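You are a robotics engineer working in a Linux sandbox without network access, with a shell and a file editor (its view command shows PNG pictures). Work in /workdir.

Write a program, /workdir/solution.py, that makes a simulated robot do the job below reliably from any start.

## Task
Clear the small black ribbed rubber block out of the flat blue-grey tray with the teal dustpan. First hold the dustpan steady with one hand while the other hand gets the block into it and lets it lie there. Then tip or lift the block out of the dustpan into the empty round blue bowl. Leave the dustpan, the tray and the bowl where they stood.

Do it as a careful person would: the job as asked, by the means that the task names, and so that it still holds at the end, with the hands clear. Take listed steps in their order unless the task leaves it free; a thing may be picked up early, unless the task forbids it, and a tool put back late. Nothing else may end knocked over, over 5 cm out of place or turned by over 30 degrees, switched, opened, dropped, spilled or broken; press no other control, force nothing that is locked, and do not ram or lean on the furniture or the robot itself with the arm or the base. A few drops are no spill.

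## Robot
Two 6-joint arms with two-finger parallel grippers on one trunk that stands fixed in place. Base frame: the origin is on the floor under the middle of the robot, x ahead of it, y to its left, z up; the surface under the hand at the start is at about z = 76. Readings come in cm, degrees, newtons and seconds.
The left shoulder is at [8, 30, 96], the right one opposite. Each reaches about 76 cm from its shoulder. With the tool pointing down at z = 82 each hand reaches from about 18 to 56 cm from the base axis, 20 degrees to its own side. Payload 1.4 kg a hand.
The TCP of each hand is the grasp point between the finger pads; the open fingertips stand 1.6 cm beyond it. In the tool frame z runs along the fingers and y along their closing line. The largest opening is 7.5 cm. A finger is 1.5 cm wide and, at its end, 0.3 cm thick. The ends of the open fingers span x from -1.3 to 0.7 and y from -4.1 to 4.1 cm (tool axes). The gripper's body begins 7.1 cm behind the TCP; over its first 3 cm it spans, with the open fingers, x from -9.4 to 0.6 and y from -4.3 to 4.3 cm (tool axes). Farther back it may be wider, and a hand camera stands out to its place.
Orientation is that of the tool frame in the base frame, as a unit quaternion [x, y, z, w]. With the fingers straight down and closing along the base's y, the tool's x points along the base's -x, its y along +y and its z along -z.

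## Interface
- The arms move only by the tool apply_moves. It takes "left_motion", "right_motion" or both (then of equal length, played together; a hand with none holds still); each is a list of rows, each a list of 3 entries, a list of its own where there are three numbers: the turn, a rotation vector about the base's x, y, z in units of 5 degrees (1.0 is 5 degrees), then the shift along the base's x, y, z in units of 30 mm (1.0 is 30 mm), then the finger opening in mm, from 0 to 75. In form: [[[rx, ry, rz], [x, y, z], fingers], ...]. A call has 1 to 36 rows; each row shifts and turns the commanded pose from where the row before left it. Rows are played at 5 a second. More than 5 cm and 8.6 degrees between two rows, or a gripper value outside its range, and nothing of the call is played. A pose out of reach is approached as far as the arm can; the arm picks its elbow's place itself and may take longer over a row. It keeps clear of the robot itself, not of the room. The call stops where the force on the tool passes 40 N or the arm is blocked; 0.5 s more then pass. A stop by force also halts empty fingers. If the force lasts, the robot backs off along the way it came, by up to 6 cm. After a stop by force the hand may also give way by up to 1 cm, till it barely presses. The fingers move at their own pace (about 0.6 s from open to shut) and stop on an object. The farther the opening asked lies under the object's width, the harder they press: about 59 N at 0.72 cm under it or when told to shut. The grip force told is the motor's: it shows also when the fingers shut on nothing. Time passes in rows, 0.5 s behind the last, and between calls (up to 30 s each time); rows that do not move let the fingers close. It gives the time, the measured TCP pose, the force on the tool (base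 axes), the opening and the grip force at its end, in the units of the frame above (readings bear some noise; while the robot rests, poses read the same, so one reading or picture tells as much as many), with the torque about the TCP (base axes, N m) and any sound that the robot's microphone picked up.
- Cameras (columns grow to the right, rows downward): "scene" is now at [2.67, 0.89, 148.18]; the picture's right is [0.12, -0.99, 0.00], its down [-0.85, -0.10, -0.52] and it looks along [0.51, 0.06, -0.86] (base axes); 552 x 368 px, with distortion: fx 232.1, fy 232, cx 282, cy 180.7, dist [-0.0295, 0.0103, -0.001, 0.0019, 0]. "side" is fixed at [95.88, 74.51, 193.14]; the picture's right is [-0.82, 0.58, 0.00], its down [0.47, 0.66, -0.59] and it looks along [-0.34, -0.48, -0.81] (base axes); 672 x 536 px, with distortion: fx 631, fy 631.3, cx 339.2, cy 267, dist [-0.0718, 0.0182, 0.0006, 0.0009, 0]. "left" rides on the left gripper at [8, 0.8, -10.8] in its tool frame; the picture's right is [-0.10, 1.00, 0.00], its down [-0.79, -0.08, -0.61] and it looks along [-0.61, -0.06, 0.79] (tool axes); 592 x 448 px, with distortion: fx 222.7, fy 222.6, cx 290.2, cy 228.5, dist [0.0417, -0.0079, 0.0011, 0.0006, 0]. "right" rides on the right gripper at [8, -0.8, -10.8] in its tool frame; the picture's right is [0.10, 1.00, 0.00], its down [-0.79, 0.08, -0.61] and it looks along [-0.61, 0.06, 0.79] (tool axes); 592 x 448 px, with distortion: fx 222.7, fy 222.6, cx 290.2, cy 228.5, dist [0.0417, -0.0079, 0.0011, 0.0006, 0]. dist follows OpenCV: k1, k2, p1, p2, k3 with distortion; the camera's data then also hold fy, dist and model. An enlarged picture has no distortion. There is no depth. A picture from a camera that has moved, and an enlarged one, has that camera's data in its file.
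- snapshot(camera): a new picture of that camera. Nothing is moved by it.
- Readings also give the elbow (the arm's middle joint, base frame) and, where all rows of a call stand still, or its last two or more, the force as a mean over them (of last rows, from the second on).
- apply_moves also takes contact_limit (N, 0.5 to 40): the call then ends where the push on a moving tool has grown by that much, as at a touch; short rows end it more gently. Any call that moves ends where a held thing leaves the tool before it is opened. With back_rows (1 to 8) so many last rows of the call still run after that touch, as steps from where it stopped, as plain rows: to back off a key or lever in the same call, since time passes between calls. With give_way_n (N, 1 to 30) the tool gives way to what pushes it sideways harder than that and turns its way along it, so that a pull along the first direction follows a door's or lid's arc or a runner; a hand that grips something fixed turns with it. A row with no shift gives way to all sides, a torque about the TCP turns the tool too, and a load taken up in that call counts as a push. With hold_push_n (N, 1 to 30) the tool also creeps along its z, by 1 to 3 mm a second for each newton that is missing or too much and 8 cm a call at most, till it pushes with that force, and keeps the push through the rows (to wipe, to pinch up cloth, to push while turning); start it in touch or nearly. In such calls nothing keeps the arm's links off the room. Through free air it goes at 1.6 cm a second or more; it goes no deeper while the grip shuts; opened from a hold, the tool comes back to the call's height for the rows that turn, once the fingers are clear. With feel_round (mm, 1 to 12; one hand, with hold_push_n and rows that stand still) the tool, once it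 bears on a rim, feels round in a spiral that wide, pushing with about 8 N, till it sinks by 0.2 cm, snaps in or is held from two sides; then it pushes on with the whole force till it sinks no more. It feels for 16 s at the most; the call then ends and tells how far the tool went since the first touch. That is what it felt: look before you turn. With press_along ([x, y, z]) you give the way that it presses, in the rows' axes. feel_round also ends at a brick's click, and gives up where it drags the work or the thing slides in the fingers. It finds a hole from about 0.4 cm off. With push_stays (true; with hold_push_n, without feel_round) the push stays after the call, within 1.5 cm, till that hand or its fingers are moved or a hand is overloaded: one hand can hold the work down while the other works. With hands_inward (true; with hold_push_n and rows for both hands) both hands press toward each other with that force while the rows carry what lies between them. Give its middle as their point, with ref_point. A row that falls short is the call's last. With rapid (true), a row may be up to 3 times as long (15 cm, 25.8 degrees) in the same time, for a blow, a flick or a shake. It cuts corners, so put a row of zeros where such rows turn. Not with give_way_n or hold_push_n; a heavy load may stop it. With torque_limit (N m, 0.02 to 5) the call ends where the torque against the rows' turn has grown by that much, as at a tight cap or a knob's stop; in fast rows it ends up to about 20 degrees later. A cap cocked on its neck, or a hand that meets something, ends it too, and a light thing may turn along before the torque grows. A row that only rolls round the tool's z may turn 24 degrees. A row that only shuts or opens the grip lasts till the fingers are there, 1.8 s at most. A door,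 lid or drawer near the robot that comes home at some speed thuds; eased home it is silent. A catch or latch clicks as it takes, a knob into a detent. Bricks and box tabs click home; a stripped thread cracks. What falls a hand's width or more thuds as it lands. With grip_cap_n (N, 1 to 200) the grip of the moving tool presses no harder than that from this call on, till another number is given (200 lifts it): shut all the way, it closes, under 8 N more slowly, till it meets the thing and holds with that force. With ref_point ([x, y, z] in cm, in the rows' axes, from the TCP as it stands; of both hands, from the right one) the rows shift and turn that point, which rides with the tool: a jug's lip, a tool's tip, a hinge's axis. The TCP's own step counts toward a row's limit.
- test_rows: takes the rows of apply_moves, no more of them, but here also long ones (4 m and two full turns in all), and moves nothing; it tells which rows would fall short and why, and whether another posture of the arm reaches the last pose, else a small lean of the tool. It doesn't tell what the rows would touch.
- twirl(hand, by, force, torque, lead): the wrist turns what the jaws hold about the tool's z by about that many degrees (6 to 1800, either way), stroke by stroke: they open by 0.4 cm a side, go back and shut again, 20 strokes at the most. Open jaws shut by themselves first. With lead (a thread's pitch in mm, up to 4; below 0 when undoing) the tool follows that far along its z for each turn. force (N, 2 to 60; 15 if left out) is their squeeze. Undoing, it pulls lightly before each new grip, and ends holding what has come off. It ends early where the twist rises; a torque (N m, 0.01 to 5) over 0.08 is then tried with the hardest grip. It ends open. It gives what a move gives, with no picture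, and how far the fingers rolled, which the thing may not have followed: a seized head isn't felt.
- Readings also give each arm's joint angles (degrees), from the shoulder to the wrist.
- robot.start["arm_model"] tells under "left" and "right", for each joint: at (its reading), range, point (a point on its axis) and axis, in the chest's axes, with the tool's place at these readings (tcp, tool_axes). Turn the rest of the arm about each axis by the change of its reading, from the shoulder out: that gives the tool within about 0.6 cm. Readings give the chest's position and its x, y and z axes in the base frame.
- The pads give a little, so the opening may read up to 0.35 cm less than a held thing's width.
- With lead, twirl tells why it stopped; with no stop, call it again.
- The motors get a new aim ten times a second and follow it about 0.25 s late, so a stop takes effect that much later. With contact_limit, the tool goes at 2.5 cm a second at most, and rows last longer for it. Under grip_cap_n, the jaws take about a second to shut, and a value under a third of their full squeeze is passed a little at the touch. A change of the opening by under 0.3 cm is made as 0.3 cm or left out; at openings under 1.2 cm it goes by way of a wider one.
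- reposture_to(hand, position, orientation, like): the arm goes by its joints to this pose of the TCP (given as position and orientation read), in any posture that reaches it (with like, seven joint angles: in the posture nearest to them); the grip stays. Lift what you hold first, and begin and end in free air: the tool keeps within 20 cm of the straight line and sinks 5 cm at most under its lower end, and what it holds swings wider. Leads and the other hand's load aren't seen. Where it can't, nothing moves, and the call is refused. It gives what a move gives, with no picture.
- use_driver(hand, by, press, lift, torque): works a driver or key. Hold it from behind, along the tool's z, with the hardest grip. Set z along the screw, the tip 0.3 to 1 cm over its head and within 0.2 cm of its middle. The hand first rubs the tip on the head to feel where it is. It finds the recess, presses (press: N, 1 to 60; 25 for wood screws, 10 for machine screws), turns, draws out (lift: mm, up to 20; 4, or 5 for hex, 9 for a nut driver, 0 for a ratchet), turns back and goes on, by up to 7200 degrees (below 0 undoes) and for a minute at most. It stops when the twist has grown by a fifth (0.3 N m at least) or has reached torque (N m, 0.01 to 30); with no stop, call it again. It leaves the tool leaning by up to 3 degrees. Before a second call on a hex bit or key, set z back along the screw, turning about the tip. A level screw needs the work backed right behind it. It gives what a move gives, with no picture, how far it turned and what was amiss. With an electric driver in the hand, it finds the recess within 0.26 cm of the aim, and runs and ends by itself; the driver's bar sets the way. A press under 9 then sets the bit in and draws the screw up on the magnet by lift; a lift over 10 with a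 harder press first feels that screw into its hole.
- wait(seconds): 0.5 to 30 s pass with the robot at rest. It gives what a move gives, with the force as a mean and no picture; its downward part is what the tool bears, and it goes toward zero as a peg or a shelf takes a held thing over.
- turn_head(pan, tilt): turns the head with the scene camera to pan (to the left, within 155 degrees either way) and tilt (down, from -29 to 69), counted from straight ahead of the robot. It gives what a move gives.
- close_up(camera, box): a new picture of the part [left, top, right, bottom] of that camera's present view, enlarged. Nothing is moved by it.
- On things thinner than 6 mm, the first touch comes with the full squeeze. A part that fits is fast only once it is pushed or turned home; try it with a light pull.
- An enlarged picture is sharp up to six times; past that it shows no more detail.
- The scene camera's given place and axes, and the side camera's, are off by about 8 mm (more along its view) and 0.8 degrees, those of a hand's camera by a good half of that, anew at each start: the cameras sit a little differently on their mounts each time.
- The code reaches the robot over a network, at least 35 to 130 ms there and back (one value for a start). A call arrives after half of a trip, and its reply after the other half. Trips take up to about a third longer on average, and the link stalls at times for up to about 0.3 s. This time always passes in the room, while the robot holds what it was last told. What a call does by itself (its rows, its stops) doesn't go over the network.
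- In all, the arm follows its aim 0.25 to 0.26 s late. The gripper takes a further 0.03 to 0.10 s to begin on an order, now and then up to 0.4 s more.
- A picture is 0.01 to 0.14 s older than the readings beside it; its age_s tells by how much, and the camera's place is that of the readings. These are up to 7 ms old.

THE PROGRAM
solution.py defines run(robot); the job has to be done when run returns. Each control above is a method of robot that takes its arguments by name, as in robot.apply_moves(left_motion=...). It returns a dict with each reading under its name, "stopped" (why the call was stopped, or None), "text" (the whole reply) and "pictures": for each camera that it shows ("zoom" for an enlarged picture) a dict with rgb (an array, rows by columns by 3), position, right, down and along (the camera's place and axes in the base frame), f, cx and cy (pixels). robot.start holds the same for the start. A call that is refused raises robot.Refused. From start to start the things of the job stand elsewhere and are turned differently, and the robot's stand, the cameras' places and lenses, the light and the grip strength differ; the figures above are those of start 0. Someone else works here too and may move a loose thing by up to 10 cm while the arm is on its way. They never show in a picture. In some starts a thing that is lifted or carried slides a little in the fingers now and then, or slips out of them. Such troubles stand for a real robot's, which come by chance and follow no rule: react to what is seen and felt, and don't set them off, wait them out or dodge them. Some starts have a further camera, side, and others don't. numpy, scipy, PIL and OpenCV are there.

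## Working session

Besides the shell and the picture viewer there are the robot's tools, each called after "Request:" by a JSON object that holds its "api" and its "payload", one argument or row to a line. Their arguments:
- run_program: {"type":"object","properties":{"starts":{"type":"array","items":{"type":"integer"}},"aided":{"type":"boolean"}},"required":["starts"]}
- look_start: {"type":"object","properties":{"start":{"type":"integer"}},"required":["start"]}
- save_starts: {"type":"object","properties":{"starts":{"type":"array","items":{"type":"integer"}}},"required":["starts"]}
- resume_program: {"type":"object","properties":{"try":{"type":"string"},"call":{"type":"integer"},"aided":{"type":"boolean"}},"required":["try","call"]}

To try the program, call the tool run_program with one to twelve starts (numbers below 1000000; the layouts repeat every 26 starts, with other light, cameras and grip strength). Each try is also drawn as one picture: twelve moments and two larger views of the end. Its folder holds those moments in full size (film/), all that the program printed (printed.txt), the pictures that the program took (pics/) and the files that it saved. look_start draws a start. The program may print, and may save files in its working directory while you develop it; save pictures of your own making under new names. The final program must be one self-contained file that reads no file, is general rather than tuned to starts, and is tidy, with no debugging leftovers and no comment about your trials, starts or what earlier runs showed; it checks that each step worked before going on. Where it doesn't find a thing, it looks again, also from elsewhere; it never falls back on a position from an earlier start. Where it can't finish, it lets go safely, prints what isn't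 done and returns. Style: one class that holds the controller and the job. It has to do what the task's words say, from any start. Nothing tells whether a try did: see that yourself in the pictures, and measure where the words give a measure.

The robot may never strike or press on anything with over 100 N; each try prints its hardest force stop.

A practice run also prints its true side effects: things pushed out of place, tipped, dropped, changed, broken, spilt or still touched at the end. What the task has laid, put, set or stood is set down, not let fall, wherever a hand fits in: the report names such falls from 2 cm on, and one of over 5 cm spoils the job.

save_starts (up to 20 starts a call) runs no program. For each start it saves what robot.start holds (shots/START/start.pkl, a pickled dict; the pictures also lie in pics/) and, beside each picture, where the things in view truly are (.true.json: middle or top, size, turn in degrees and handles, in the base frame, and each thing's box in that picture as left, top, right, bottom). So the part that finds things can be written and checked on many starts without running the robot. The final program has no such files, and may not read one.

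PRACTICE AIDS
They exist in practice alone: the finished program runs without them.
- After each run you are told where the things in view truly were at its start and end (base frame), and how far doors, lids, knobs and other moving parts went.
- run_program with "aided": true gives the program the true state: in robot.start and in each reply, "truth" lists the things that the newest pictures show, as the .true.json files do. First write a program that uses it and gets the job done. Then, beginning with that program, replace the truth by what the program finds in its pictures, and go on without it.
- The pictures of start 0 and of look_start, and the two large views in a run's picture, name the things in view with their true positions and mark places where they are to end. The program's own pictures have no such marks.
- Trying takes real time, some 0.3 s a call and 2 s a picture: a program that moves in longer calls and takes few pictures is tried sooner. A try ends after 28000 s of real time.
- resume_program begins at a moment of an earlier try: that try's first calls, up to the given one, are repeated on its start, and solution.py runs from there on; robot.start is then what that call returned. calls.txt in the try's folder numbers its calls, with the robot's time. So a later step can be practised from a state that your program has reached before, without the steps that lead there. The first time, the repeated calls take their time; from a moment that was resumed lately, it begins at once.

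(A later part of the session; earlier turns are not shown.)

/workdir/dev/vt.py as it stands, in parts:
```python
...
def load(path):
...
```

```bash
cd /workdir; sed -n 760,1031p dev/main.py; cat dev/build.sh; cat dev/sum.sh; cat dev/q.sh; cat dev/fault.py
```

```text
        pose, quality = self.fit(view, name, starts, mask)
        return pose if quality > GOOD_FIT[name] else None

    def refind(self, hand, name, expected):
        """A thing in a hand's camera, near where it is expected and turned as little as its shape allows; or None.

        The block is too small to show its height, so that is taken from what it lies in.
        """
        view = self.look(hand)
        if name != "block":
            return self.refit(view, name, expected)
        place, height = self.resting_place(expected), expected[2, 3]
        seen = place and self.refit(view, place, shifted(self.things[place], [0, 0, height - TABLE]))
        if seen is not None:
            height = (seen @ np.linalg.inv(self.things[place]) @ standing(*expected[:2, 3]))[2, 3]
        rise = np.array([0, 0, np.clip(height - TABLE, -1.8, 1.8)])
        view = dict(view, position=view["position"] - rise)
        pose = self.find(view, name, expected)
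        if pose is None:        # next to the dustpan's black lip, the block makes no patch of its own
            pose, quality = self.fit_block(view, expected)
            if quality < GOOD_FIT[name] + 0.1:
                return None
        return shifted(standing(*pose[:2, 3], yaw_of(expected) + turn_between(expected, pose, 180)), rise)

    def unmoved(self, names):
        """Whether things stand where they stood, as far as the head camera sees them past the arms."""
        view = self.look("scene")
        seen = {name: self.refit(view, name, self.things[name]) for name in names}
        return all(pose is None or apart(pose, self.things[name]) < 2.5 for name, pose in seen.items())

    def resting_place(self, block):
        """The name of the thing that the block lies in, or None."""
        inside = {"bowl": lambda x, y: np.hypot(x, y) < BOWL_RADII[1],
                  "pan": lambda x, y: PAN_BACK < x < PAN_RUBBER - 1.5 and abs(y) < PAN_HALF_WIDTH,
                  "tray": lambda x, y: abs(x) < TRAY_SIZE[0] / 2 - 1 and abs(y) < TRAY_SIZE[1] / 2 - 1}
        for name, holds in inside.items():
            if name in self.things and holds(*(np.linalg.inv(self.things[name]) @ block)[:2, 3]):
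                return name
        return None

    def views(self, hand):
        """Pictures of the bench: from the head, and then from a hand that is led over it."""
        for _ in range(2):
            yield self.look("scene")
        for y in (25.0, 5.0, -8.0):
            lookout = frame([42.0, y * SIDE[hand], TABLE + 22], euler("Z", (y - 30) * SIDE[hand]) @ DOWN)
            room = self.clearance(hand, lookout, self.opening[hand], self.obstacles(hand))
            if room > 4 and self.travel(hand, lookout):
                yield self.look(hand)

    def survey(self, hand, names):
        """Take a hand out of the head camera's view and find things; look from elsewhere for those that it misses."""
        self.park(hand)
        missing = list(names)
        for view in self.views(hand):
            for name in list(missing):
                pose = self.find(view, name)
                if pose is not None:
                    self.things[name] = standing(*pose[:2, 3], yaw_of(pose))
                    missing.remove(name)
            if not missing:
                break
        self.park(hand)
        if missing:
            raise RuntimeError("can't find the " + " or the ".join(missing))

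    # ------------------------------------------------------------------ handling

    def approach(self, hand, name, pose, rise=0.0):
        """Come down toward a tool pose on or in a thing, and correct it twice by the hand's camera.

        Gives the corrected pose; or None if the way is blocked or the thing may have been moved. A thing that
        the hand sees twice at the same place has not: then it is the hand's reading that is off.
        """
        planned, expected = pose, self.things[name]
        self.tried[hand].append(placed(pose, HAND_CAMERA))
        for distance in (HOVER, NEAR):
            hover = backed(pose, distance, rise)
            if not (self.travel(hand, hover) if distance == HOVER else self.steer(hand, hover, tries=1)):
                return None
            seen = self.refind(hand, name, expected)
            if seen is None:
                return None
            earlier, self.sightings[hand, name] = self.sightings.get((hand, name)), seen
            if not alike(seen, expected, 7.0 if earlier is not None and alike(seen, earlier, 2.0) else 3.0):
                return None
            pose, expected = seen @ np.linalg.inv(expected) @ pose, seen
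        self.errors[hand] = (pose - planned)[:3, 3]
        return pose

    def holds(self, hand, name):
        """Whether the fingers are shut on that thing, going by their opening."""
        return self.gripped[hand] == name and GRIP_WIDTHS[name][0] < self.width(hand) < GRIP_WIDTHS[name][1]

    def grip(self, hand, name, squeeze):
        self.fingers(hand, 0.0, grip_cap_n=squeeze)
        self.gripped[hand] = name

    def release(self, hand, opening, rise=0.0):
        self.fingers(hand, opening)
        self.gripped[hand] = None
        self.withdraw(hand, rise)

    def grip_pan(self, hold):
        """Take hold of the dustpan; tell whether its handle or wall is then between the fingers."""
        hand = self.holder
        self.opening[hand] = PAN_OPENING
        pose = self.approach(hand, "pan", hold.pose)
        if pose is None:
            return False
        if self.steer(hand, pose, step=1.5):
            self.pan_grip = np.linalg.inv(self.things["pan"]) @ hold.pose
            self.grip(hand, "handle" if abs(self.pan_grip[1, 3]) < PAN_HALF_WIDTH / 2 else "wall", PAN_SQUEEZE)
        expected = self.sightings[hand, "pan"]
        seen = self.refind(hand, "pan", expected)
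        if not self.holds_pan() or seen is not None and not alike(seen, expected, 3.0):
            self.release(hand, PAN_OPENING)
        return self.holds_pan()

    def holds_pan(self):
        return self.holds(self.holder, "handle") or self.holds(self.holder, "wall")

    def slide_pan(self, shift, turn=0.0):
        """Slide the held dustpan over the bench, turning it about its middle; tell whether it is then held there."""
        if not self.unmoved(["bowl", "tray"]):
            return False
        hand, pan, before = self.holder, self.things["pan"], self.pose(self.holder)
        if self.pan_home is None:
            self.pan_home = pan
        if shift.any():
            goal = frame(pan[:3, 3] + shift, euler("Z", turn) @ pan[:3, :3]) @ np.linalg.inv(pan) @ before
            self.steer(hand, goal, step=0.8)
            for name in ["pan"] + ["block"] * (self.resting_place(self.things["block"]) == "pan"):
                pose = self.pose(hand) @ np.linalg.inv(before) @ self.things[name]
                self.things[name] = standing(*pose[:2, 3], yaw_of(pose))
        return self.holds_pan()

    def take_block(self, hand, target):
        """Try to pick the block up so that it can be laid at the target."""
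        grip, self.opening[hand] = self.plan_take(hand, target)
        rise = BOWL_RISE if self.resting_place(self.things["block"]) == "bowl" else 0.0
        pose = self.approach(hand, "block", grip.pose, rise)
        if pose is None:
            return
        if self.touch_down(hand, pose):
            self.grip(hand, "block", BLOCK_SQUEEZE)
            self.block_grip = grip._replace(pose=pose)
            if not self.holds(hand, "block") or self.width(hand) > BLOCK_SIZE[1] + 0.05:    # caught a rim
                self.fingers(hand, RELEASE_OPENING)
                self.gripped[hand] = None
        self.withdraw(hand, rise)

    def lay_block(self, hand, target):
        """Carry the held block to the target and set it down; tell whether the hand's camera then sees it lie there."""
        lay = self.plan_lay(hand, target, self.block_grip.pitch, self.block_grip.roll, self.block_grip.twist)
        if lay is None:
            raise RuntimeError("there is no room to lay the block down")
        pose = self.approach(hand, target.name, lay.pose, target.rise)
        if pose is None or not self.holds(hand, "block"):
            return False

        def in_order():
            return self.holds(hand, "block") and (self.holds_pan() or self.unmoved([target.name]))

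        if not (self.steer(hand, backed(pose, NEAR, target.rise), tries=1) and in_order()):
            return False
        if not (self.touch_down(hand, pose) and in_order()):
            self.withdraw(hand, target.rise)
            return False
        self.release(hand, RELEASE_OPENING, target.rise)
        expected = standing(*placed(pose, GRIP_POINT)[:2], lay.yaw)
        seen = self.refind(hand, "block", expected)
        return seen is not None and apart(seen, expected) < 5.0

    def move_block(self, hand, target, surroundings):
        """Lay the block into the target, taking it up anew whenever it is missed or lost."""
        for _ in range(6):
            if not self.holds(hand, "block"):
                self.take_block(hand, target)
            carried = self.holds(hand, "block")
            if carried and self.lay_block(hand, target):
                return
            if self.holds(hand, "block"):
                self.survey(hand, surroundings)
                continue
            self.gripped[hand] = None
            self.survey(hand, surroundings + ["block"])
            if carried and self.resting_place(self.things["block"]) == target.name:
                return
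        raise RuntimeError("the block was missed or lost too often")

    def let_go(self):
        """Set down what the hands hold, and take them out of the way."""
        for hand in sorted(SIDE, key=lambda hand: hand == self.holder):
            if self.holds(hand, "block"):
                self.travel(hand, backed(self.block_grip.pose, HOVER))
                self.touch_down(hand, self.block_grip.pose)
            if self.gripped[hand]:
                self.release(hand, BLOCK_OPENING)
            self.travel(hand, self.parking(hand))

    # ------------------------------------------------------------------ the job

    def block_into_pan(self):
        """One hand holds the dustpan, drawn near if need be, while the other lays the block into it."""
        self.survey(self.holder, ["pan", "bowl", "tray", "block"])
        if (self.things["bowl"] - self.things["tray"])[1, 3] * SIDE[self.holder] < 0:
            self.holder, self.picker = self.picker, self.holder
        for _ in range(5):
            hold, pull, spot, yaw = self.plan_pan()
            held = False
            if self.grip_pan(hold):
                if self.slide_pan(pull):
                    points = spot + grid([0, -1.5], [0, 1.5 * SIDE[self.holder]], [0])
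                    yaws = yaw + np.array([0, -10, 10, 180, 170, 190])
                    self.move_block(self.picker, Target("pan", points, yaws, 0.0), ["tray"])
                    self.park(self.picker)
                    held = self.holds_pan()
                self.release(self.holder, PAN_OPENING)
            self.survey(self.holder, ["pan", "bowl", "tray", "block"])
            if held and self.resting_place(self.things["block"]) == "pan":
                return
        raise RuntimeError("the dustpan couldn't be held while the block was laid into it")

    def block_into_bowl(self):
        """The hand on the bowl's side lifts the block out of the dustpan and sets it down in the bowl."""
        points = np.vstack([[0, 0, 0], ring(1.7, 0, 6), ring(3.2, 0, 10)]) + BLOCK_MIDDLE + [0, 0, 0.2]
        self.move_block(self.holder, Target("bowl", points, np.arange(0, 360, 15), BOWL_RISE), ["pan", "bowl"])

    def put_pan_back(self):
        """Slide the dustpan to where it stood, unless it stands there."""
        for attempt in range(7):
            self.survey(self.holder, ["pan", "bowl", "tray"])
            pan = self.things["pan"]
            shift, turn = (self.pan_home - pan)[:3, 3], turn_between(pan, self.pan_home)
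            if np.linalg.norm(shift) < 1.8 + 0.3 * attempt and abs(turn) < 8:
                return
            for share in (1.0, 0.75, 0.5, 0.25):
                hold = self.plan_hold(pan, share * shift)
                if hold:
                    break
            if hold and self.grip_pan(hold):
                self.slide_pan(share * shift, share * turn)
                self.release(self.holder, PAN_OPENING)
        raise RuntimeError("the dustpan couldn't be slid there")

    def attempt(self, step):
        """Carry out a step; where it can't be finished, let go and tell why."""
        try:
            step()
        except (RuntimeError, self.robot.Refused) as reason:
            self.let_go()
            return str(reason)
        return None

    def run(self):
        for hand in SIDE:
            self.glide(hand, shifted(self.aim[hand], [0, 0, 6.0]))
            self.travel(hand, self.parking(hand))
        for _ in range(3):
            trouble = self.attempt(self.block_into_pan) or self.attempt(self.block_into_bowl)
            if not trouble:
                break
        else:
            print(f"Not done: the block is not in the bowl: {trouble}.")
        trouble = self.pan_home is not None and self.attempt(self.put_pan_back)
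        if trouble:
            print(f"Not done: the dustpan is not back where it stood: {trouble}.")


def run(robot):
    DustpanJob(robot).run()
#!/bin/sh
cd /workdir; (cat dev/main.py; echo; echo 'TRACE="plan_pan plan_take refind touch_down grip_pan slide_pan lay_block survey unmoved"'; cat dev/dbg.py) > solution.py
#!/bin/sh
# short view of a run's log
for d in "$@"; do echo "== $d"; grep -v "^    #.*-> \|picture\|^      fit\|^  TRUE\|^survey" $d/log.txt | sed 's/, 76.0\]//g; s/, 0, 0\]/]/g; s/ \[[0-9.]*s\]$//' | cut -c1-150; grep "STOP\|NOTE heard" $d/log.txt | cut -c1-260; cat $d/printed.txt; done
#!/bin/sh
# only what is unusual in runs
for d in "$@"; do echo "== $d"; grep "^plan_pan" $d/log.txt | cut -c1-110; grep "= False\|= None" $d/log.txt | grep -v "^survey" | sed 's/, 76.0\]/]/g; s/, 0, 0\]/]/g' | cut -c1-110 | uniq -c | head -12; grep "STOP\|NOTE heard" $d/log.txt | sed 's/ off\[.*\] F/ F/' | cut -c1-250 | head; cat $d/printed.txt; done


_play=DustpanJob.play
def play2(self,hand,path,**o):
    if not hasattr(self,'fault'):
        rng=np.random.default_rng(int(abs(self.robot.start['pictures']['scene']['rgb'].astype(int).sum()))+SEED)
        self.fault=[rng.choice(['left','right']),rng.uniform(0.0,1.0)]; log('FAULT planned',self.fault)
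    if self.fault and hand==self.fault[0] and self.holds(hand,'block') and len(path)>7:
        k=max(1,int(len(path)*self.fault[1])); self.fault=None
        _play(self,hand,path[:k]); self.opening[hand]=3.5; _play(self,hand,[self.aim[hand]]*3); self.opening[hand]=0.0; _play(self,hand,[self.aim[hand]]*3)
        self.aim[hand]=self.pose(hand); log('FAULT dropped'); return False
    return _play(self,hand,path,**o)
DustpanJob.play=play2
```

```bash
cd /workdir; ls runs | tail -5; cat dev/dbg.py; sh dev/sum.sh runs/023_start2010 | head -120
```

```text
022_start2007
022_start2008
022_start2009
022_start2010
023_start2010


import pickle, time, functools
LOG=open('log.txt','w')
def log(*a): print(*a,file=LOG,flush=True)
def fmt(x):
    if isinstance(x,Grip) and np.ndim(x.cost)==0: return f'G(c{x.cost:.1f} {np.round(x.point,1).tolist()} y{x.yaw:.0f} p{x.pitch:.0f} r{x.roll:.0f})'
    if isinstance(x,np.ndarray) and x.shape==(4,4):
        e=Rotation.from_matrix(x[:3,:3]).as_euler('ZYX',degrees=True); return f'{np.round(x[:3,3],1).tolist()}@{np.round(e).astype(int).tolist()}'
    if isinstance(x,np.ndarray): return str(np.round(x,1).tolist()) if x.size<7 else '.'
    if isinstance(x,dict): return x.get('camera','{}')
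    if isinstance(x,(tuple,list)): return '('+' '.join(map(fmt,x))+')' if len(x)<7 else '..'
    if isinstance(x,(float,np.floating)): return f'{x:.2f}'
    return '' if callable(x) else str(x)
class Spy:
    def __init__(s, robot): s.r=robot; s.start=robot.start; s.Refused=robot.Refused; s.n=0; s.truth={}; s.note(robot.start); s.state=dict(robot.start); s.job=None
    def note(s,r):
        for t in r.get('truth') or []:
            n={'dustpan':'pan','rubber grip':'block','blue wash bowl':'bowl','grey tray':'tray'}.get(t['name'])
            if n and 'centre' in t:
                o=s.truth.get(n)
                if o and (np.abs(np.subtract(o['centre'],t['centre'])).max()>.25 or abs(o['yaw']-t['yaw'])>1.5 or abs(o['tilt']-t['tilt'])>1.5) or not o:
                    log('  TRUE',n,t['centre'],t['yaw'],t['tilt'],t['foot_top_z']); s.truth[n]=t
    def __getattr__(s,name):
        f=getattr(s.r,name)
        def g(**k):
            r=f(**k); s.n+=1
            if name=='apply_moves':
                s.state.update(r)
                for h in SIDE:
                    if h+'_motion' in k:
                        m=k[h+'_motion']; d=np.sum([x[1] for x in m],axis=0)*3
                        o={a:b for a,b in k.items() if 'motion' not in a}
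                        log(f"    #{s.n} t{r['t']} {h[0]} n{len(m)} d{np.round(d,1).tolist()} {o or ''} -> {r[h+'_position']} off{np.round(r[h+'_position']-s.job.aim[h][:3,3]-d,1).tolist()} F{r[h+'_ft_force']} w{r[h+'_width']}/{r[h+'_grip_force']}",('STOP '+r['stopped']) if r['stopped'] else '',*[f'NOTE {a}={b}' for a,b in r.items() if not any(w in a for w in ('position','orientation','ft_','width','grip_force','joint','elbow','chest','head pan','truth','pictures','stopped','text','mean force')) and a!='t'])
            s.note(r)
            if name!='apply_moves' and r.get('pictures'):
                log(f'    #{s.n} picture',k.get('camera'))
                pickle.dump(dict(call=name,args=k,pic=list(r['pictures'].values())[0],truth=dict(s.truth),things=dict(s.job.things),state={a:b for a,b in s.state.items() if a not in('pictures','text')},arm_model=s.start['arm_model']),open(f'shot_{s.n:03d}.pkl','wb'))
            return r
        return g
def traced(name):
    f=getattr(DustpanJob,name)
    @functools.wraps(f)
    def g(self,*a,**k):
        t=time.process_time(); r=f(self,*a,**k)
        if name=='survey': log('  things',{n:fmt(p) for n,p in self.things.items() if n in a[1]})
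        log(f'{name}({" ".join(fmt(x) for x in a)}) = {fmt(r)} [{time.process_time()-t:.1f}s]'); return r
    return g
for _n in TRACE.split():
    if hasattr(DustpanJob,_n) and not isinstance(DustpanJob.__dict__[_n],staticmethod): setattr(DustpanJob,_n,traced(_n))
_run=run
def run(robot):
    spy=Spy(robot); init=DustpanJob.__init__
    def init2(self,r): spy.job=self; init(self,r)
    DustpanJob.__init__=init2
    _run(spy)

_fit=DustpanJob.fit
def fit2(self,view,name,starts,mask):
    r=_fit(self,view,name,starts,mask)
    if name!='block' and len(starts)==49: log('      fit',name,fmt(r))
    return r
DustpanJob.fit=fit2
_lay=DustpanJob.plan_lay
def lay2(self,hand,*a):
    r=_lay(self,hand,*a)
    if self.holds(hand,'block'): log('plan_lay',fmt(r))
    return r
DustpanJob.plan_lay=lay2
== runs/023_start2010
  things {'pan': '[60.6, -2.4@[-1]', 'bowl': '[55.2, 27.7@[90]', 'tray': '[62.9, -27.7@[179]', 'block': '[56.8, -23.7@[90]'}
plan_pan() = (G(c1.7 [48.6, -2.2, 80.8] y-1 p-25 r0) [-11.1, 4.0, 0.0] [3.0, -2.5, 1.3] 20)
refind(left pan [60.6, -2.4@[-1]) = [63.1, -0.7, 74.8]@[2, 2, 2]
grip_pan(G(c1.7 [48.6, -2.2, 80.8] y-1 p-25 r0)) = False
  things {'pan': '[60.6, -2.4@[-1]', 'bowl': '[55.2, 27.7@[90]', 'tray': '[62.9, -27.7@[179]', 'block': '[56.9, -23.7@[89]'}
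plan_pan() = (G(c3.1 [51.7, -2.2, 80.5] y-1 p-40 r0) [-11.1, 4.0, 0.0] [3.0, -2.5, 1.3] 20)
refind(left pan [60.6, -2.4@[-1]) = [63.4, -0.9, 74.7]@[2, 3, 2]
refind(left pan [63.4, -0.9, 74.7]@[2, 3, 2]) = [63.9, -1.1, 74.7]@[2, 2, 2]
refind(left pan [63.9, -1.1, 74.7]@[2, 2, 2]) = [63.9, -1.3, 74.9]@[1, 3, 2]
grip_pan(G(c3.1 [51.7, -2.2, 80.5] y-1 p-40 r0)) = True
unmoved((bowl tray)) = True
slide_pan([-11.1, 4.0, 0.0]) = True
plan_take(right (pan . [20, 10, 30, 200, 190, 210] 0.00)) = (G(c5.3 [56.9, -23.7, 77.3] y269 p-10 r4) 4.60)
refind(right block [56.9, -23.7@[89]) = [60.0, -24.6, 76.7]@[87]
  things {'tray': '[62.9, -27.7@[-1]', 'block': '[56.8, -23.7@[90]'}
plan_take(right (pan . [20, 10, 30, 200, 190, 210] 0.00)) = (G(c5.4 [56.8, -23.7, 77.3] y90 p-10 r-4) 4.60)
refind(right block [56.8, -23.7@[90]) = [60.2, -24.8, 76.9]@[89]
refind(right block [60.2, -24.8, 76.9]@[89]) = [53.8, -30.4, 77.8]@[91]
  things {'tray': '[62.9, -27.7@[180]', 'block': '[56.8, -23.7@[90]'}
plan_take(right (pan . [20, 10, 30, 200, 190, 210] 0.00)) = (G(c6.8 [56.8, -23.7, 77.3] y90 p-30 r-4) 4.60)
refind(right block [56.8, -23.7@[90]) = [60.1, -25.1, 76.9]@[89]
  things {'tray': '[62.9, -27.7@[179]', 'block': '[56.8, -23.7@[90]'}
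plan_take(right (pan . [20, 10, 30, 200, 190, 210] 0.00)) = (G(c7.2 [56.8, -23.7, 77.3] y270 p-10 r4) 4.60)
refind(right block [56.8, -23.7@[90]) = [60.0, -24.5, 76.8]@[88]
refind(right block [60.0, -24.5, 76.8]@[88]) = [53.7, -28.9, 77.8]@[90]
  things {'tray': '[63.1, -27.7@[179]', 'block': '[56.5, -23.9@[90]'}
plan_take(right (pan . [20, 10, 30, 200, 190, 210] 0.00)) = (G(c7.2 [56.5, -23.9, 77.3] y90 p-10 r-4) 4.60)
refind(right block [56.5, -23.9@[90]) = [59.9, -24.9, 76.8]@[91]
  things {'tray': '[63.1, -27.6@[179]', 'block': '[56.5, -24.0@[90]'}
plan_take(right (pan . [20, 10, 30, 200, 190, 210] 0.00)) = (G(c8.1 [56.5, -25.2, 77.3] y270 p0 r12) 4.60)
refind(right block [56.5, -24.0@[90]) = [59.5, -25.2, 77.2]@[91]
refind(right block [59.5, -25.2, 77.2]@[91]) = [59.2, -25.2, 77.7]@[92]
touch_down(right [59.1, -26.1, 79.8]@[92, 0, 168]) = True
plan_lay G(c11.5 [51.1, -0.8, 77.3] y10 p-10 r32)
refind(right pan [49.6, 1.7@[-1]) = [52.8, 2.6, 76.9]@[2, -2, 4]
lay_block(right (pan . [20, 10, 30, 200, 190, 210] 0.00)) = False
  things {'tray': '[63.6, -27.6@[179]'}
touch_down(right [59.1, -26.1, 79.8]@[92, 0, 168]) = True
  things {'pan': '[49.8, 2.1@[-1]', 'bowl': '[55.2, 27.7@[90]', 'tray': '[63.5, -27.4@[179]', 'block': '[57.1, -23.9@[90]'}
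plan_pan() = (G(c1.7 [37.7, 2.3, 80.8] y-1 p-25 r0) [0.0, 0.0, 0.0] [4.5, -5.0, 1.3] 100)
refind(left pan [49.8, 2.1@[-1]) = [52.2, 4.1, 74.8]@[2, 2, 3]
grip_pan(G(c1.7 [37.7, 2.3, 80.8] y-1 p-25 r0)) = False
  things {'pan': '[49.7, 2.1@[-1]', 'bowl': '[55.1, 27.7@[90]', 'tray': '[63.5, -27.4@[179]', 'block': '[57.1, -24.0@[91]'}
plan_pan() = (G(c3.1 [40.9, 2.2, 80.5] y-1 p-40 r0) [0.0, 0.0, 0.0] [3.0, 0.0, 1.3] 20)
refind(left pan [49.7, 2.1@[-1]) = [52.6, 3.9, 75.0]@[2, 2, 2]
refind(left pan [52.6, 3.9, 75.0]@[2, 2, 2]) = [52.7, 3.6, 74.9]@[2, 2, 3]
refind(left pan [52.7, 3.6, 74.9]@[2, 2, 3]) = [52.7, 3.4, 75.0]@[2, 3, 3]
grip_pan(G(c3.1 [40.9, 2.2, 80.5] y-1 p-40 r0)) = True
unmoved((bowl tray)) = True
slide_pan([0.0, 0.0, 0.0]) = True
plan_take(right (pan . [20, 10, 30, 200, 190, 210] 0.00)) = (G(c14.8 [57.1, -24.0, 77.3] y91 p-30 r-12) 4.60)
refind(right block [57.1, -24.0@[91]) = [60.5, -24.8, 76.7]@[92]
refind(right block [60.5, -24.8, 76.7]@[92]) = [59.9, -26.6, 77.6]@[93]
touch_down(right [59.9, -27.3, 79.4]@[-80, 29, -166]) = True
plan_lay G(c11.2 [52.7, 2.0, 77.3] y20 p-25 r32)
refind(right pan [49.7, 2.1@[-1]) = [51.7, 2.7, 77.0]@[-2, -4, 2]
refind(right pan [51.7, 2.7, 77.0]@[-2, -4, 2]) = [51.1, 2.1, 77.3]@[-2, -4, 3]
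touch_down(right [53.5, 1.4, 79.2]@[-176, 25, 142]) = True
refind(right block [54.0, 1.9@[20]) = [55.8, 3.5, 77.3]@[26]
lay_block(right (pan . [20, 10, 30, 200, 190, 210] 0.00)) = True
  things {'pan': '[49.9, 2.3@[-1]', 'bowl': '[55.2, 27.7@[90]', 'tray': '[63.6, -27.4@[179]', 'block': '[54.1, 3.0@[21]'}
plan_take(left (bowl . . 7.00)) = (G(c6.0 [54.1, 3.0, 77.3] y21 p-15 r-16) 4.60)
refind(left block [54.1, 3.0@[21]) = [55.9, 3.7, 74.8]@[24]
refind(left block [55.9, 3.7, 74.8]@[24]) = [56.7, 3.7, 74.7]@[25]
touch_down(left [56.2, 3.7, 76.6]@[-151, 14, -163]) = True
plan_lay G(c2.5 [56.6, 28.5, 77.5] y75 p-10 r-8)
refind(left bowl [55.2, 27.7@[90]) = [55.7, 29.0, 75.0]@[90, 1, 3]
refind(left bowl [55.7, 29.0, 75.0]@[90, 1, 3]) = [56.0, 28.8, 74.9]@[90, 1, 3]
unmoved((bowl)) = True
touch_down(left [57.4, 29.3, 77.1]@[-104, 8, -175]) = True
unmoved((bowl)) = True
refind(left block [57.5, 29.7@[75]) = [52.8, 28.9, 74.2]@[75]
lay_block(left (bowl . . 7.00)) = True
  things {'pan': '[50.0, 2.0@[-1]', 'bowl': '[55.2, 27.7@[90]', 'tray': '[63.6, -27.4@[179]'}
refind(left pan [50.0, 2.0@[-1]) = [52.6, 4.2, 74.9]@[1, 2, 3]
refind(left pan [52.6, 4.2, 74.9]@[1, 2, 3]) = [52.8, 4.0, 74.9]@[2, 2, 3]
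refind(left pan [52.8, 4.0, 74.9]@[2, 2, 3]) = [52.9, 3.7, 74.8]@[1, 2, 3]
grip_pan(G(c3.7 [37.9, 2.3, 80.8] y-1 p-25 r0)) = True
unmoved((bowl tray)) = True
slide_pan([10.6, -4.4, 0.0] 0.53) = True
  things {'pan': '[60.0, -1.8@[-1]', 'bowl': '[55.2, 27.6@[90]', 'tray': '[63.6, -27.4@[179]'}
    #42 t72.1 r n16 d[-31.9, -16.9, 12.6]  -> [63.0, -23.94, 82.37] off[35.0, 16.1, -13.6] F[-31.2, -3.7, -3.1] w4.6/0.0 STOP stopped in row 2 (right hand): the force on the tool passed its limit at 40 N (the readings are from after the stop); the commanded po
```

```bash
cd /workdir; grep -n "#3[0-9] \|#4[0-9] \|#5[0-9] \|#6[0-9] " runs/023_start2010/log.txt | cut -c1-330
```

```text
64:    #30 t52.5 r n3 d[3.4, -0.1, -2.3]  -> [62.38, -25.42, 84.56] off[2.7, 0.2, 1.0] F[-6.1, 0.0, -0.8] w4.6/0.0 
65:    #31 picture right
68:    #32 t56.7 r n16 d[-31.7, -14.4, 12.4]  -> [28.27, -39.95, 96.01] off[0.3, 0.0, 0.0] F[5.3, -1.6, 1.8] w4.6/0.1 
69:    #33 picture scene
73:    #34 t61.0 r n15 d[28.3, 11.7, -11.2]  -> [56.39, -28.64, 85.36] off[0.1, -0.3, 0.6] F[-14.1, 1.9, -1.3] w4.6/0.1 
74:    #35 picture right
77:    #36 t65.0 r n15 d[-28.3, -11.7, 11.2]  -> [28.24, -39.88, 95.87] off[0.2, 0.1, -0.1] F[5.2, -1.0, 2.6] w4.6/0.1 
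78:    #37 picture scene
82:    #38 t69.2 r n15 d[28.2, 18.1, -10.1]  -> [55.97, -21.98, 86.3] off[-0.3, -0.1, 0.4] F[-12.2, -1.5, -1.0] w4.6/0.1 
83:    #39 picture right
86:    #40 t70.7 r n3 d[3.7, -1.2, -2.5]  -> [63.7, -22.63, 84.02] off[3.8, 0.5, 0.7] F[-12.0, -1.5, -2.4] w4.6/0.1 
87:    #41 picture right
90:    #42 t72.1 r n16 d[-31.9, -16.9, 12.6]  -> [63.0, -23.94, 82.37] off[35.0, 16.1, -13.6] F[-31.2, -3.7, -3.1] w4.6/0.0 STOP stopped in row 2 (right hand): the force on the tool passed its limit at 40 N (the readings are from after the stop); the commanded pose is now the measured one NOTE stops so far=1, the hardest at 40 N
93:    #43 t76.2 r n17 d[-35.0, -16.1, 13.6]  -> [27.56, -39.61, 96.43] off[-0.4, 0.4, 0.4] F[2.3, -0.1, 2.6] w4.6/0.0  NOTE stops so far=1, the hardest at 40 N
95:    #44 picture scene
99:    #45 t80.5 r n15 d[27.9, 14.3, -10.1]  -> [55.59, -25.55, 86.37] off[-0.3, 0.2, 0.5] F[5.8, 0.6, 1.9] w4.6/0.1  NOTE stops so far=1, the hardest at 40 N
100:    #46 picture right
103:    #47 t84.5 r n15 d[-27.9, -14.3, 10.1]  -> [27.66, -39.64, 95.98] off[-0.3, 0.4, -0.0] F[5.9, -1.7, 1.2] w4.6/0.1  NOTE stops so far=1, the hardest at 40 N
104:    #48 picture scene
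108:    #49 t88.5 r n14 d[26.7, 15.1, -10.1]  -> [53.82, -24.79, 86.43] off[-0.9, 0.1, 0.5] F[-10.0, -0.7, 0.4] w4.6/0.1  NOTE stops so far=1, the hardest at 40 N
109:    #50 picture right
112:    #51 t90.0 r n3 d[4.5, -1.3, -2.3]  -> [58.89, -25.93, 84.26] off[-0.3, 0.3, 0.7] F[-11.2, 0.6, -0.8] w4.6/0.2  NOTE stops so far=1, the hardest at 40 N
113:    #52 picture right
116:    #53 t91.1 r n1 d[-0.5, -0.2, -1.4]  -> [58.49, -25.96, 82.58] off[-0.2, 0.4, 0.4] F[5.0, 0.4, 0.5] w4.6/0.0  NOTE stops so far=1, the hardest at 40 N
117:    #54 t91.9 r n1 d[0.1, 0.0, -0.6]  -> [58.73, -25.98, 82.49] off[-0.1, 0.4, 0.9] F[0.6, -0.4, 1.9] w4.6/0.1  NOTE stops so far=1, the hardest at 40 N
118:    #55 t92.7 r n1 d[0.1, 0.0, -0.6]  -> [58.62, -25.99, 81.53] off[-0.3, 0.4, 0.6] F[-2.6, 0.1, 1.3] w4.6/0.0  NOTE stops so far=1, the hardest at 40 N
119:    #56 t93.4 r n1 d[0.1, 0.0, -0.6]  -> [58.78, -26.0, 81.01] off[-0.3, 0.4, 0.6] F[-0.7, 0.0, 0.5] w4.6/0.1  NOTE stops so far=1, the hardest at 40 N
120:    #57 t94.2 r n1 d[0.1, 0.0, -0.6]  -> [58.76, -26.02, 80.39] off[-0.5, 0.4, 0.6] F[-8.1, 0.7, 0.4] w4.6/0.1  NOTE stops so far=1, the hardest at 40 N
121:    #58 t95.0 r n1 d[0.1, 0.0, -0.6]  -> [58.97, -26.03, 79.88] off[-0.4, 0.3, 0.7] F[-4.6, 0.2, 0.7] w4.6/0.0  NOTE stops so far=1, the hardest at 40 N
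122:    #59 t95.8 r n1 d[0.1, 0.0, -0.6]  -> [58.96, -26.01, 79.15] off[-0.5, 0.4, 0.6] F[-5.9, 0.0, 0.7] w4.6/0.2  NOTE stops so far=1, the hardest at 40 N
123:    #60 t96.6 r n1 d[0.1, 0.0, -0.6]  -> [59.16, -26.04, 78.96] off[-0.4, 0.3, 1.0] F[-12.3, 0.4, 3.3] w4.62/0.9  NOTE stops so far=1, the hardest at 40 N
124:    #61 t97.4 r n1 d[0.1, 0.0, -0.6]  -> [59.32, -26.02, 78.94] off[-0.4, 0.3, 1.6] F[-8.9, 0.4, 4.1] w4.62/0.4  NOTE stops so far=1, the hardest at 40 N
125:    #62 t98.2 r n1 d[0.1, 0.0, -0.6]  -> [59.46, -25.98, 78.86] off[-0.4, 0.4, 2.1] F[-10.0, -0.1, 4.3] w4.62/0.4  NOTE stops so far=1, the hardest at 40 N
127:    #63 t99.0 r n1 d[-0.2, -0.0, 0.9]  -> [59.49, -25.95, 78.99] off[-0.2, 0.4, 1.3] F[3.4, 0.8, 3.5] w4.6/0.1  NOTE stops so far=1, the hardest at 40 N
129:    #64 t100.5 r n3 d[0.0, 0.0, 0.0] {'grip_cap_n': 200} -> [59.49, -26.0, 78.9] off[-0.2, 0.4, 1.2] F[-2.8, 0.1, 1.5] w1.83/52.4  NOTE stops so far=1, the hardest at 40 N
132:    #65 t102.3 r n6 d[-1.7, 0.3, 9.6]  -> [57.29, -25.85, 86.29] off[-0.7, 0.2, -1.0] F[-4.0, 1.1, -2.4] w1.83/52.5  NOTE stops so far=1, the hardest at 40 N
135:    #66 t105.9 r n15 d[-7.9, 20.5, -2.6]  -> [49.92, -5.62, 85.35] off[-0.1, 0.0, 0.7] F[2.2, 1.0, 1.5] w1.83/52.0  NOTE stops so far=1, the hardest at 40 N
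137:    #67 picture right
141:    #68 t110.5 r n18 d[-22.1, -34.4, 11.4]  -> [27.89, -39.68, 95.95] off[-0.1, 0.3, -0.0] F[5.5, -1.5, 1.6] w1.83/51.4  NOTE stops so far=1, the hardest at 40 N
143:    #69 picture scene
```

```bash
cd /workdir; cat dev/t.py; ls shots | head -50 | tr '\n' ' '; python - <<'E'
import pickle
s=pickle.load(open('shots/0/start.pkl','rb'))
print(s['arm_model']['left']['range'], s['arm_model']['left']['at'])
E
```

```text
import sys,pickle,json,time; sys.path.insert(0,'dev')
from main import *
class R: pass
def mk(s):
    r=R(); r.start=pickle.load(open(f'shots/{s}/start.pkl','rb')); j=DustpanJob(r)
    for t in json.load(open(f'shots/{s}/pics/000_scene.true.json'))['things']:
        n={'dustpan':'pan','rubber grip':'block','blue wash bowl':'bowl','grey tray':'tray'}.get(t['name'])
        if n and 'centre' in t: j.things[n]=standing(*t['centre'][:2],t['yaw']+(90 if n=='tray' else 0))
    j.holder,j.picker='left','right'
    for h in SIDE: put(j,h,j.parking(h))
    return j
def put(j,h,P): j.aim[h]=P; j.state[h+'_position']=P[:3,3]; j.state[h+'_orientation']=Rotation.from_matrix(P[:3,:3]).as_quat()
G=lambda x: None if x is None else f'(c{x.cost:.1f} {np.round(x.point[:2]).astype(int).tolist()} y{x.yaw:.0f} p{x.pitch:.0f} r{x.roll:.0f} t{x.twist:.0f})'
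def whole(j):
    t0=time.time(); pan=j.things['pan']; hold,pull,spot,yaw=j.plan_pan(); t1=time.time()-t0
    j.things['pan']=shifted(pan,pull); put(j,'left',shifted(hold.pose,pull)); out=[]
    T1=Target("pan", spot + grid([0,-1.5],[0,1.5],[0]), yaw + np.array([0, -10, 10, 180, 170, 190]), 0.0)
    T2=Target("bowl", np.vstack([[0, 0, 0], ring(1.7, 0, 6), ring(3.2, 0, 10)]) + BLOCK_MIDDLE + [0, 0, 0.2], np.arange(0, 360, 15), BOWL_RISE)
    for h,target in (('right',T1),('left',T2)):
        g,o=j.plan_take(h,target); put(j,h,backed(g.pose,8)); lay=j.plan_lay(h,target,g.pitch,g.roll,g.twist); put(j,h,j.parking(h)); put(j,"left",j.parking("left")); out+=[G(g),o,G(lay)]
        j.things['block']=standing(*lay.point[:2],lay.yaw)
    print(G(hold),pull.round(1)[:2],spot[:2],yaw,*out,f'{t1:.1f}/{time.time()-t0:.1f}s')
if __name__=='__main__':
  for s in map(int,sys.argv[1:]): print(s,end=' '); whole(mk(s))
0 1 10 1000 102 11 12 123456 13 14 15 16 17 18 19 2 20 21 22 23 24 25 26 3 31 34 37 39 4 5 50 5003 6 63 7 76 77777 8 9 999999 [[-148.0, 173.0], [-88.0, 118.0], [0.0, 0.0], [2.0, 175.0], [-88.0, 88.0], [2.0, 178.0], [-118.0, 118.0]] [-0.34, 26.68, 0.0, 93.18, 60.01, 89.56, -0.24]
```

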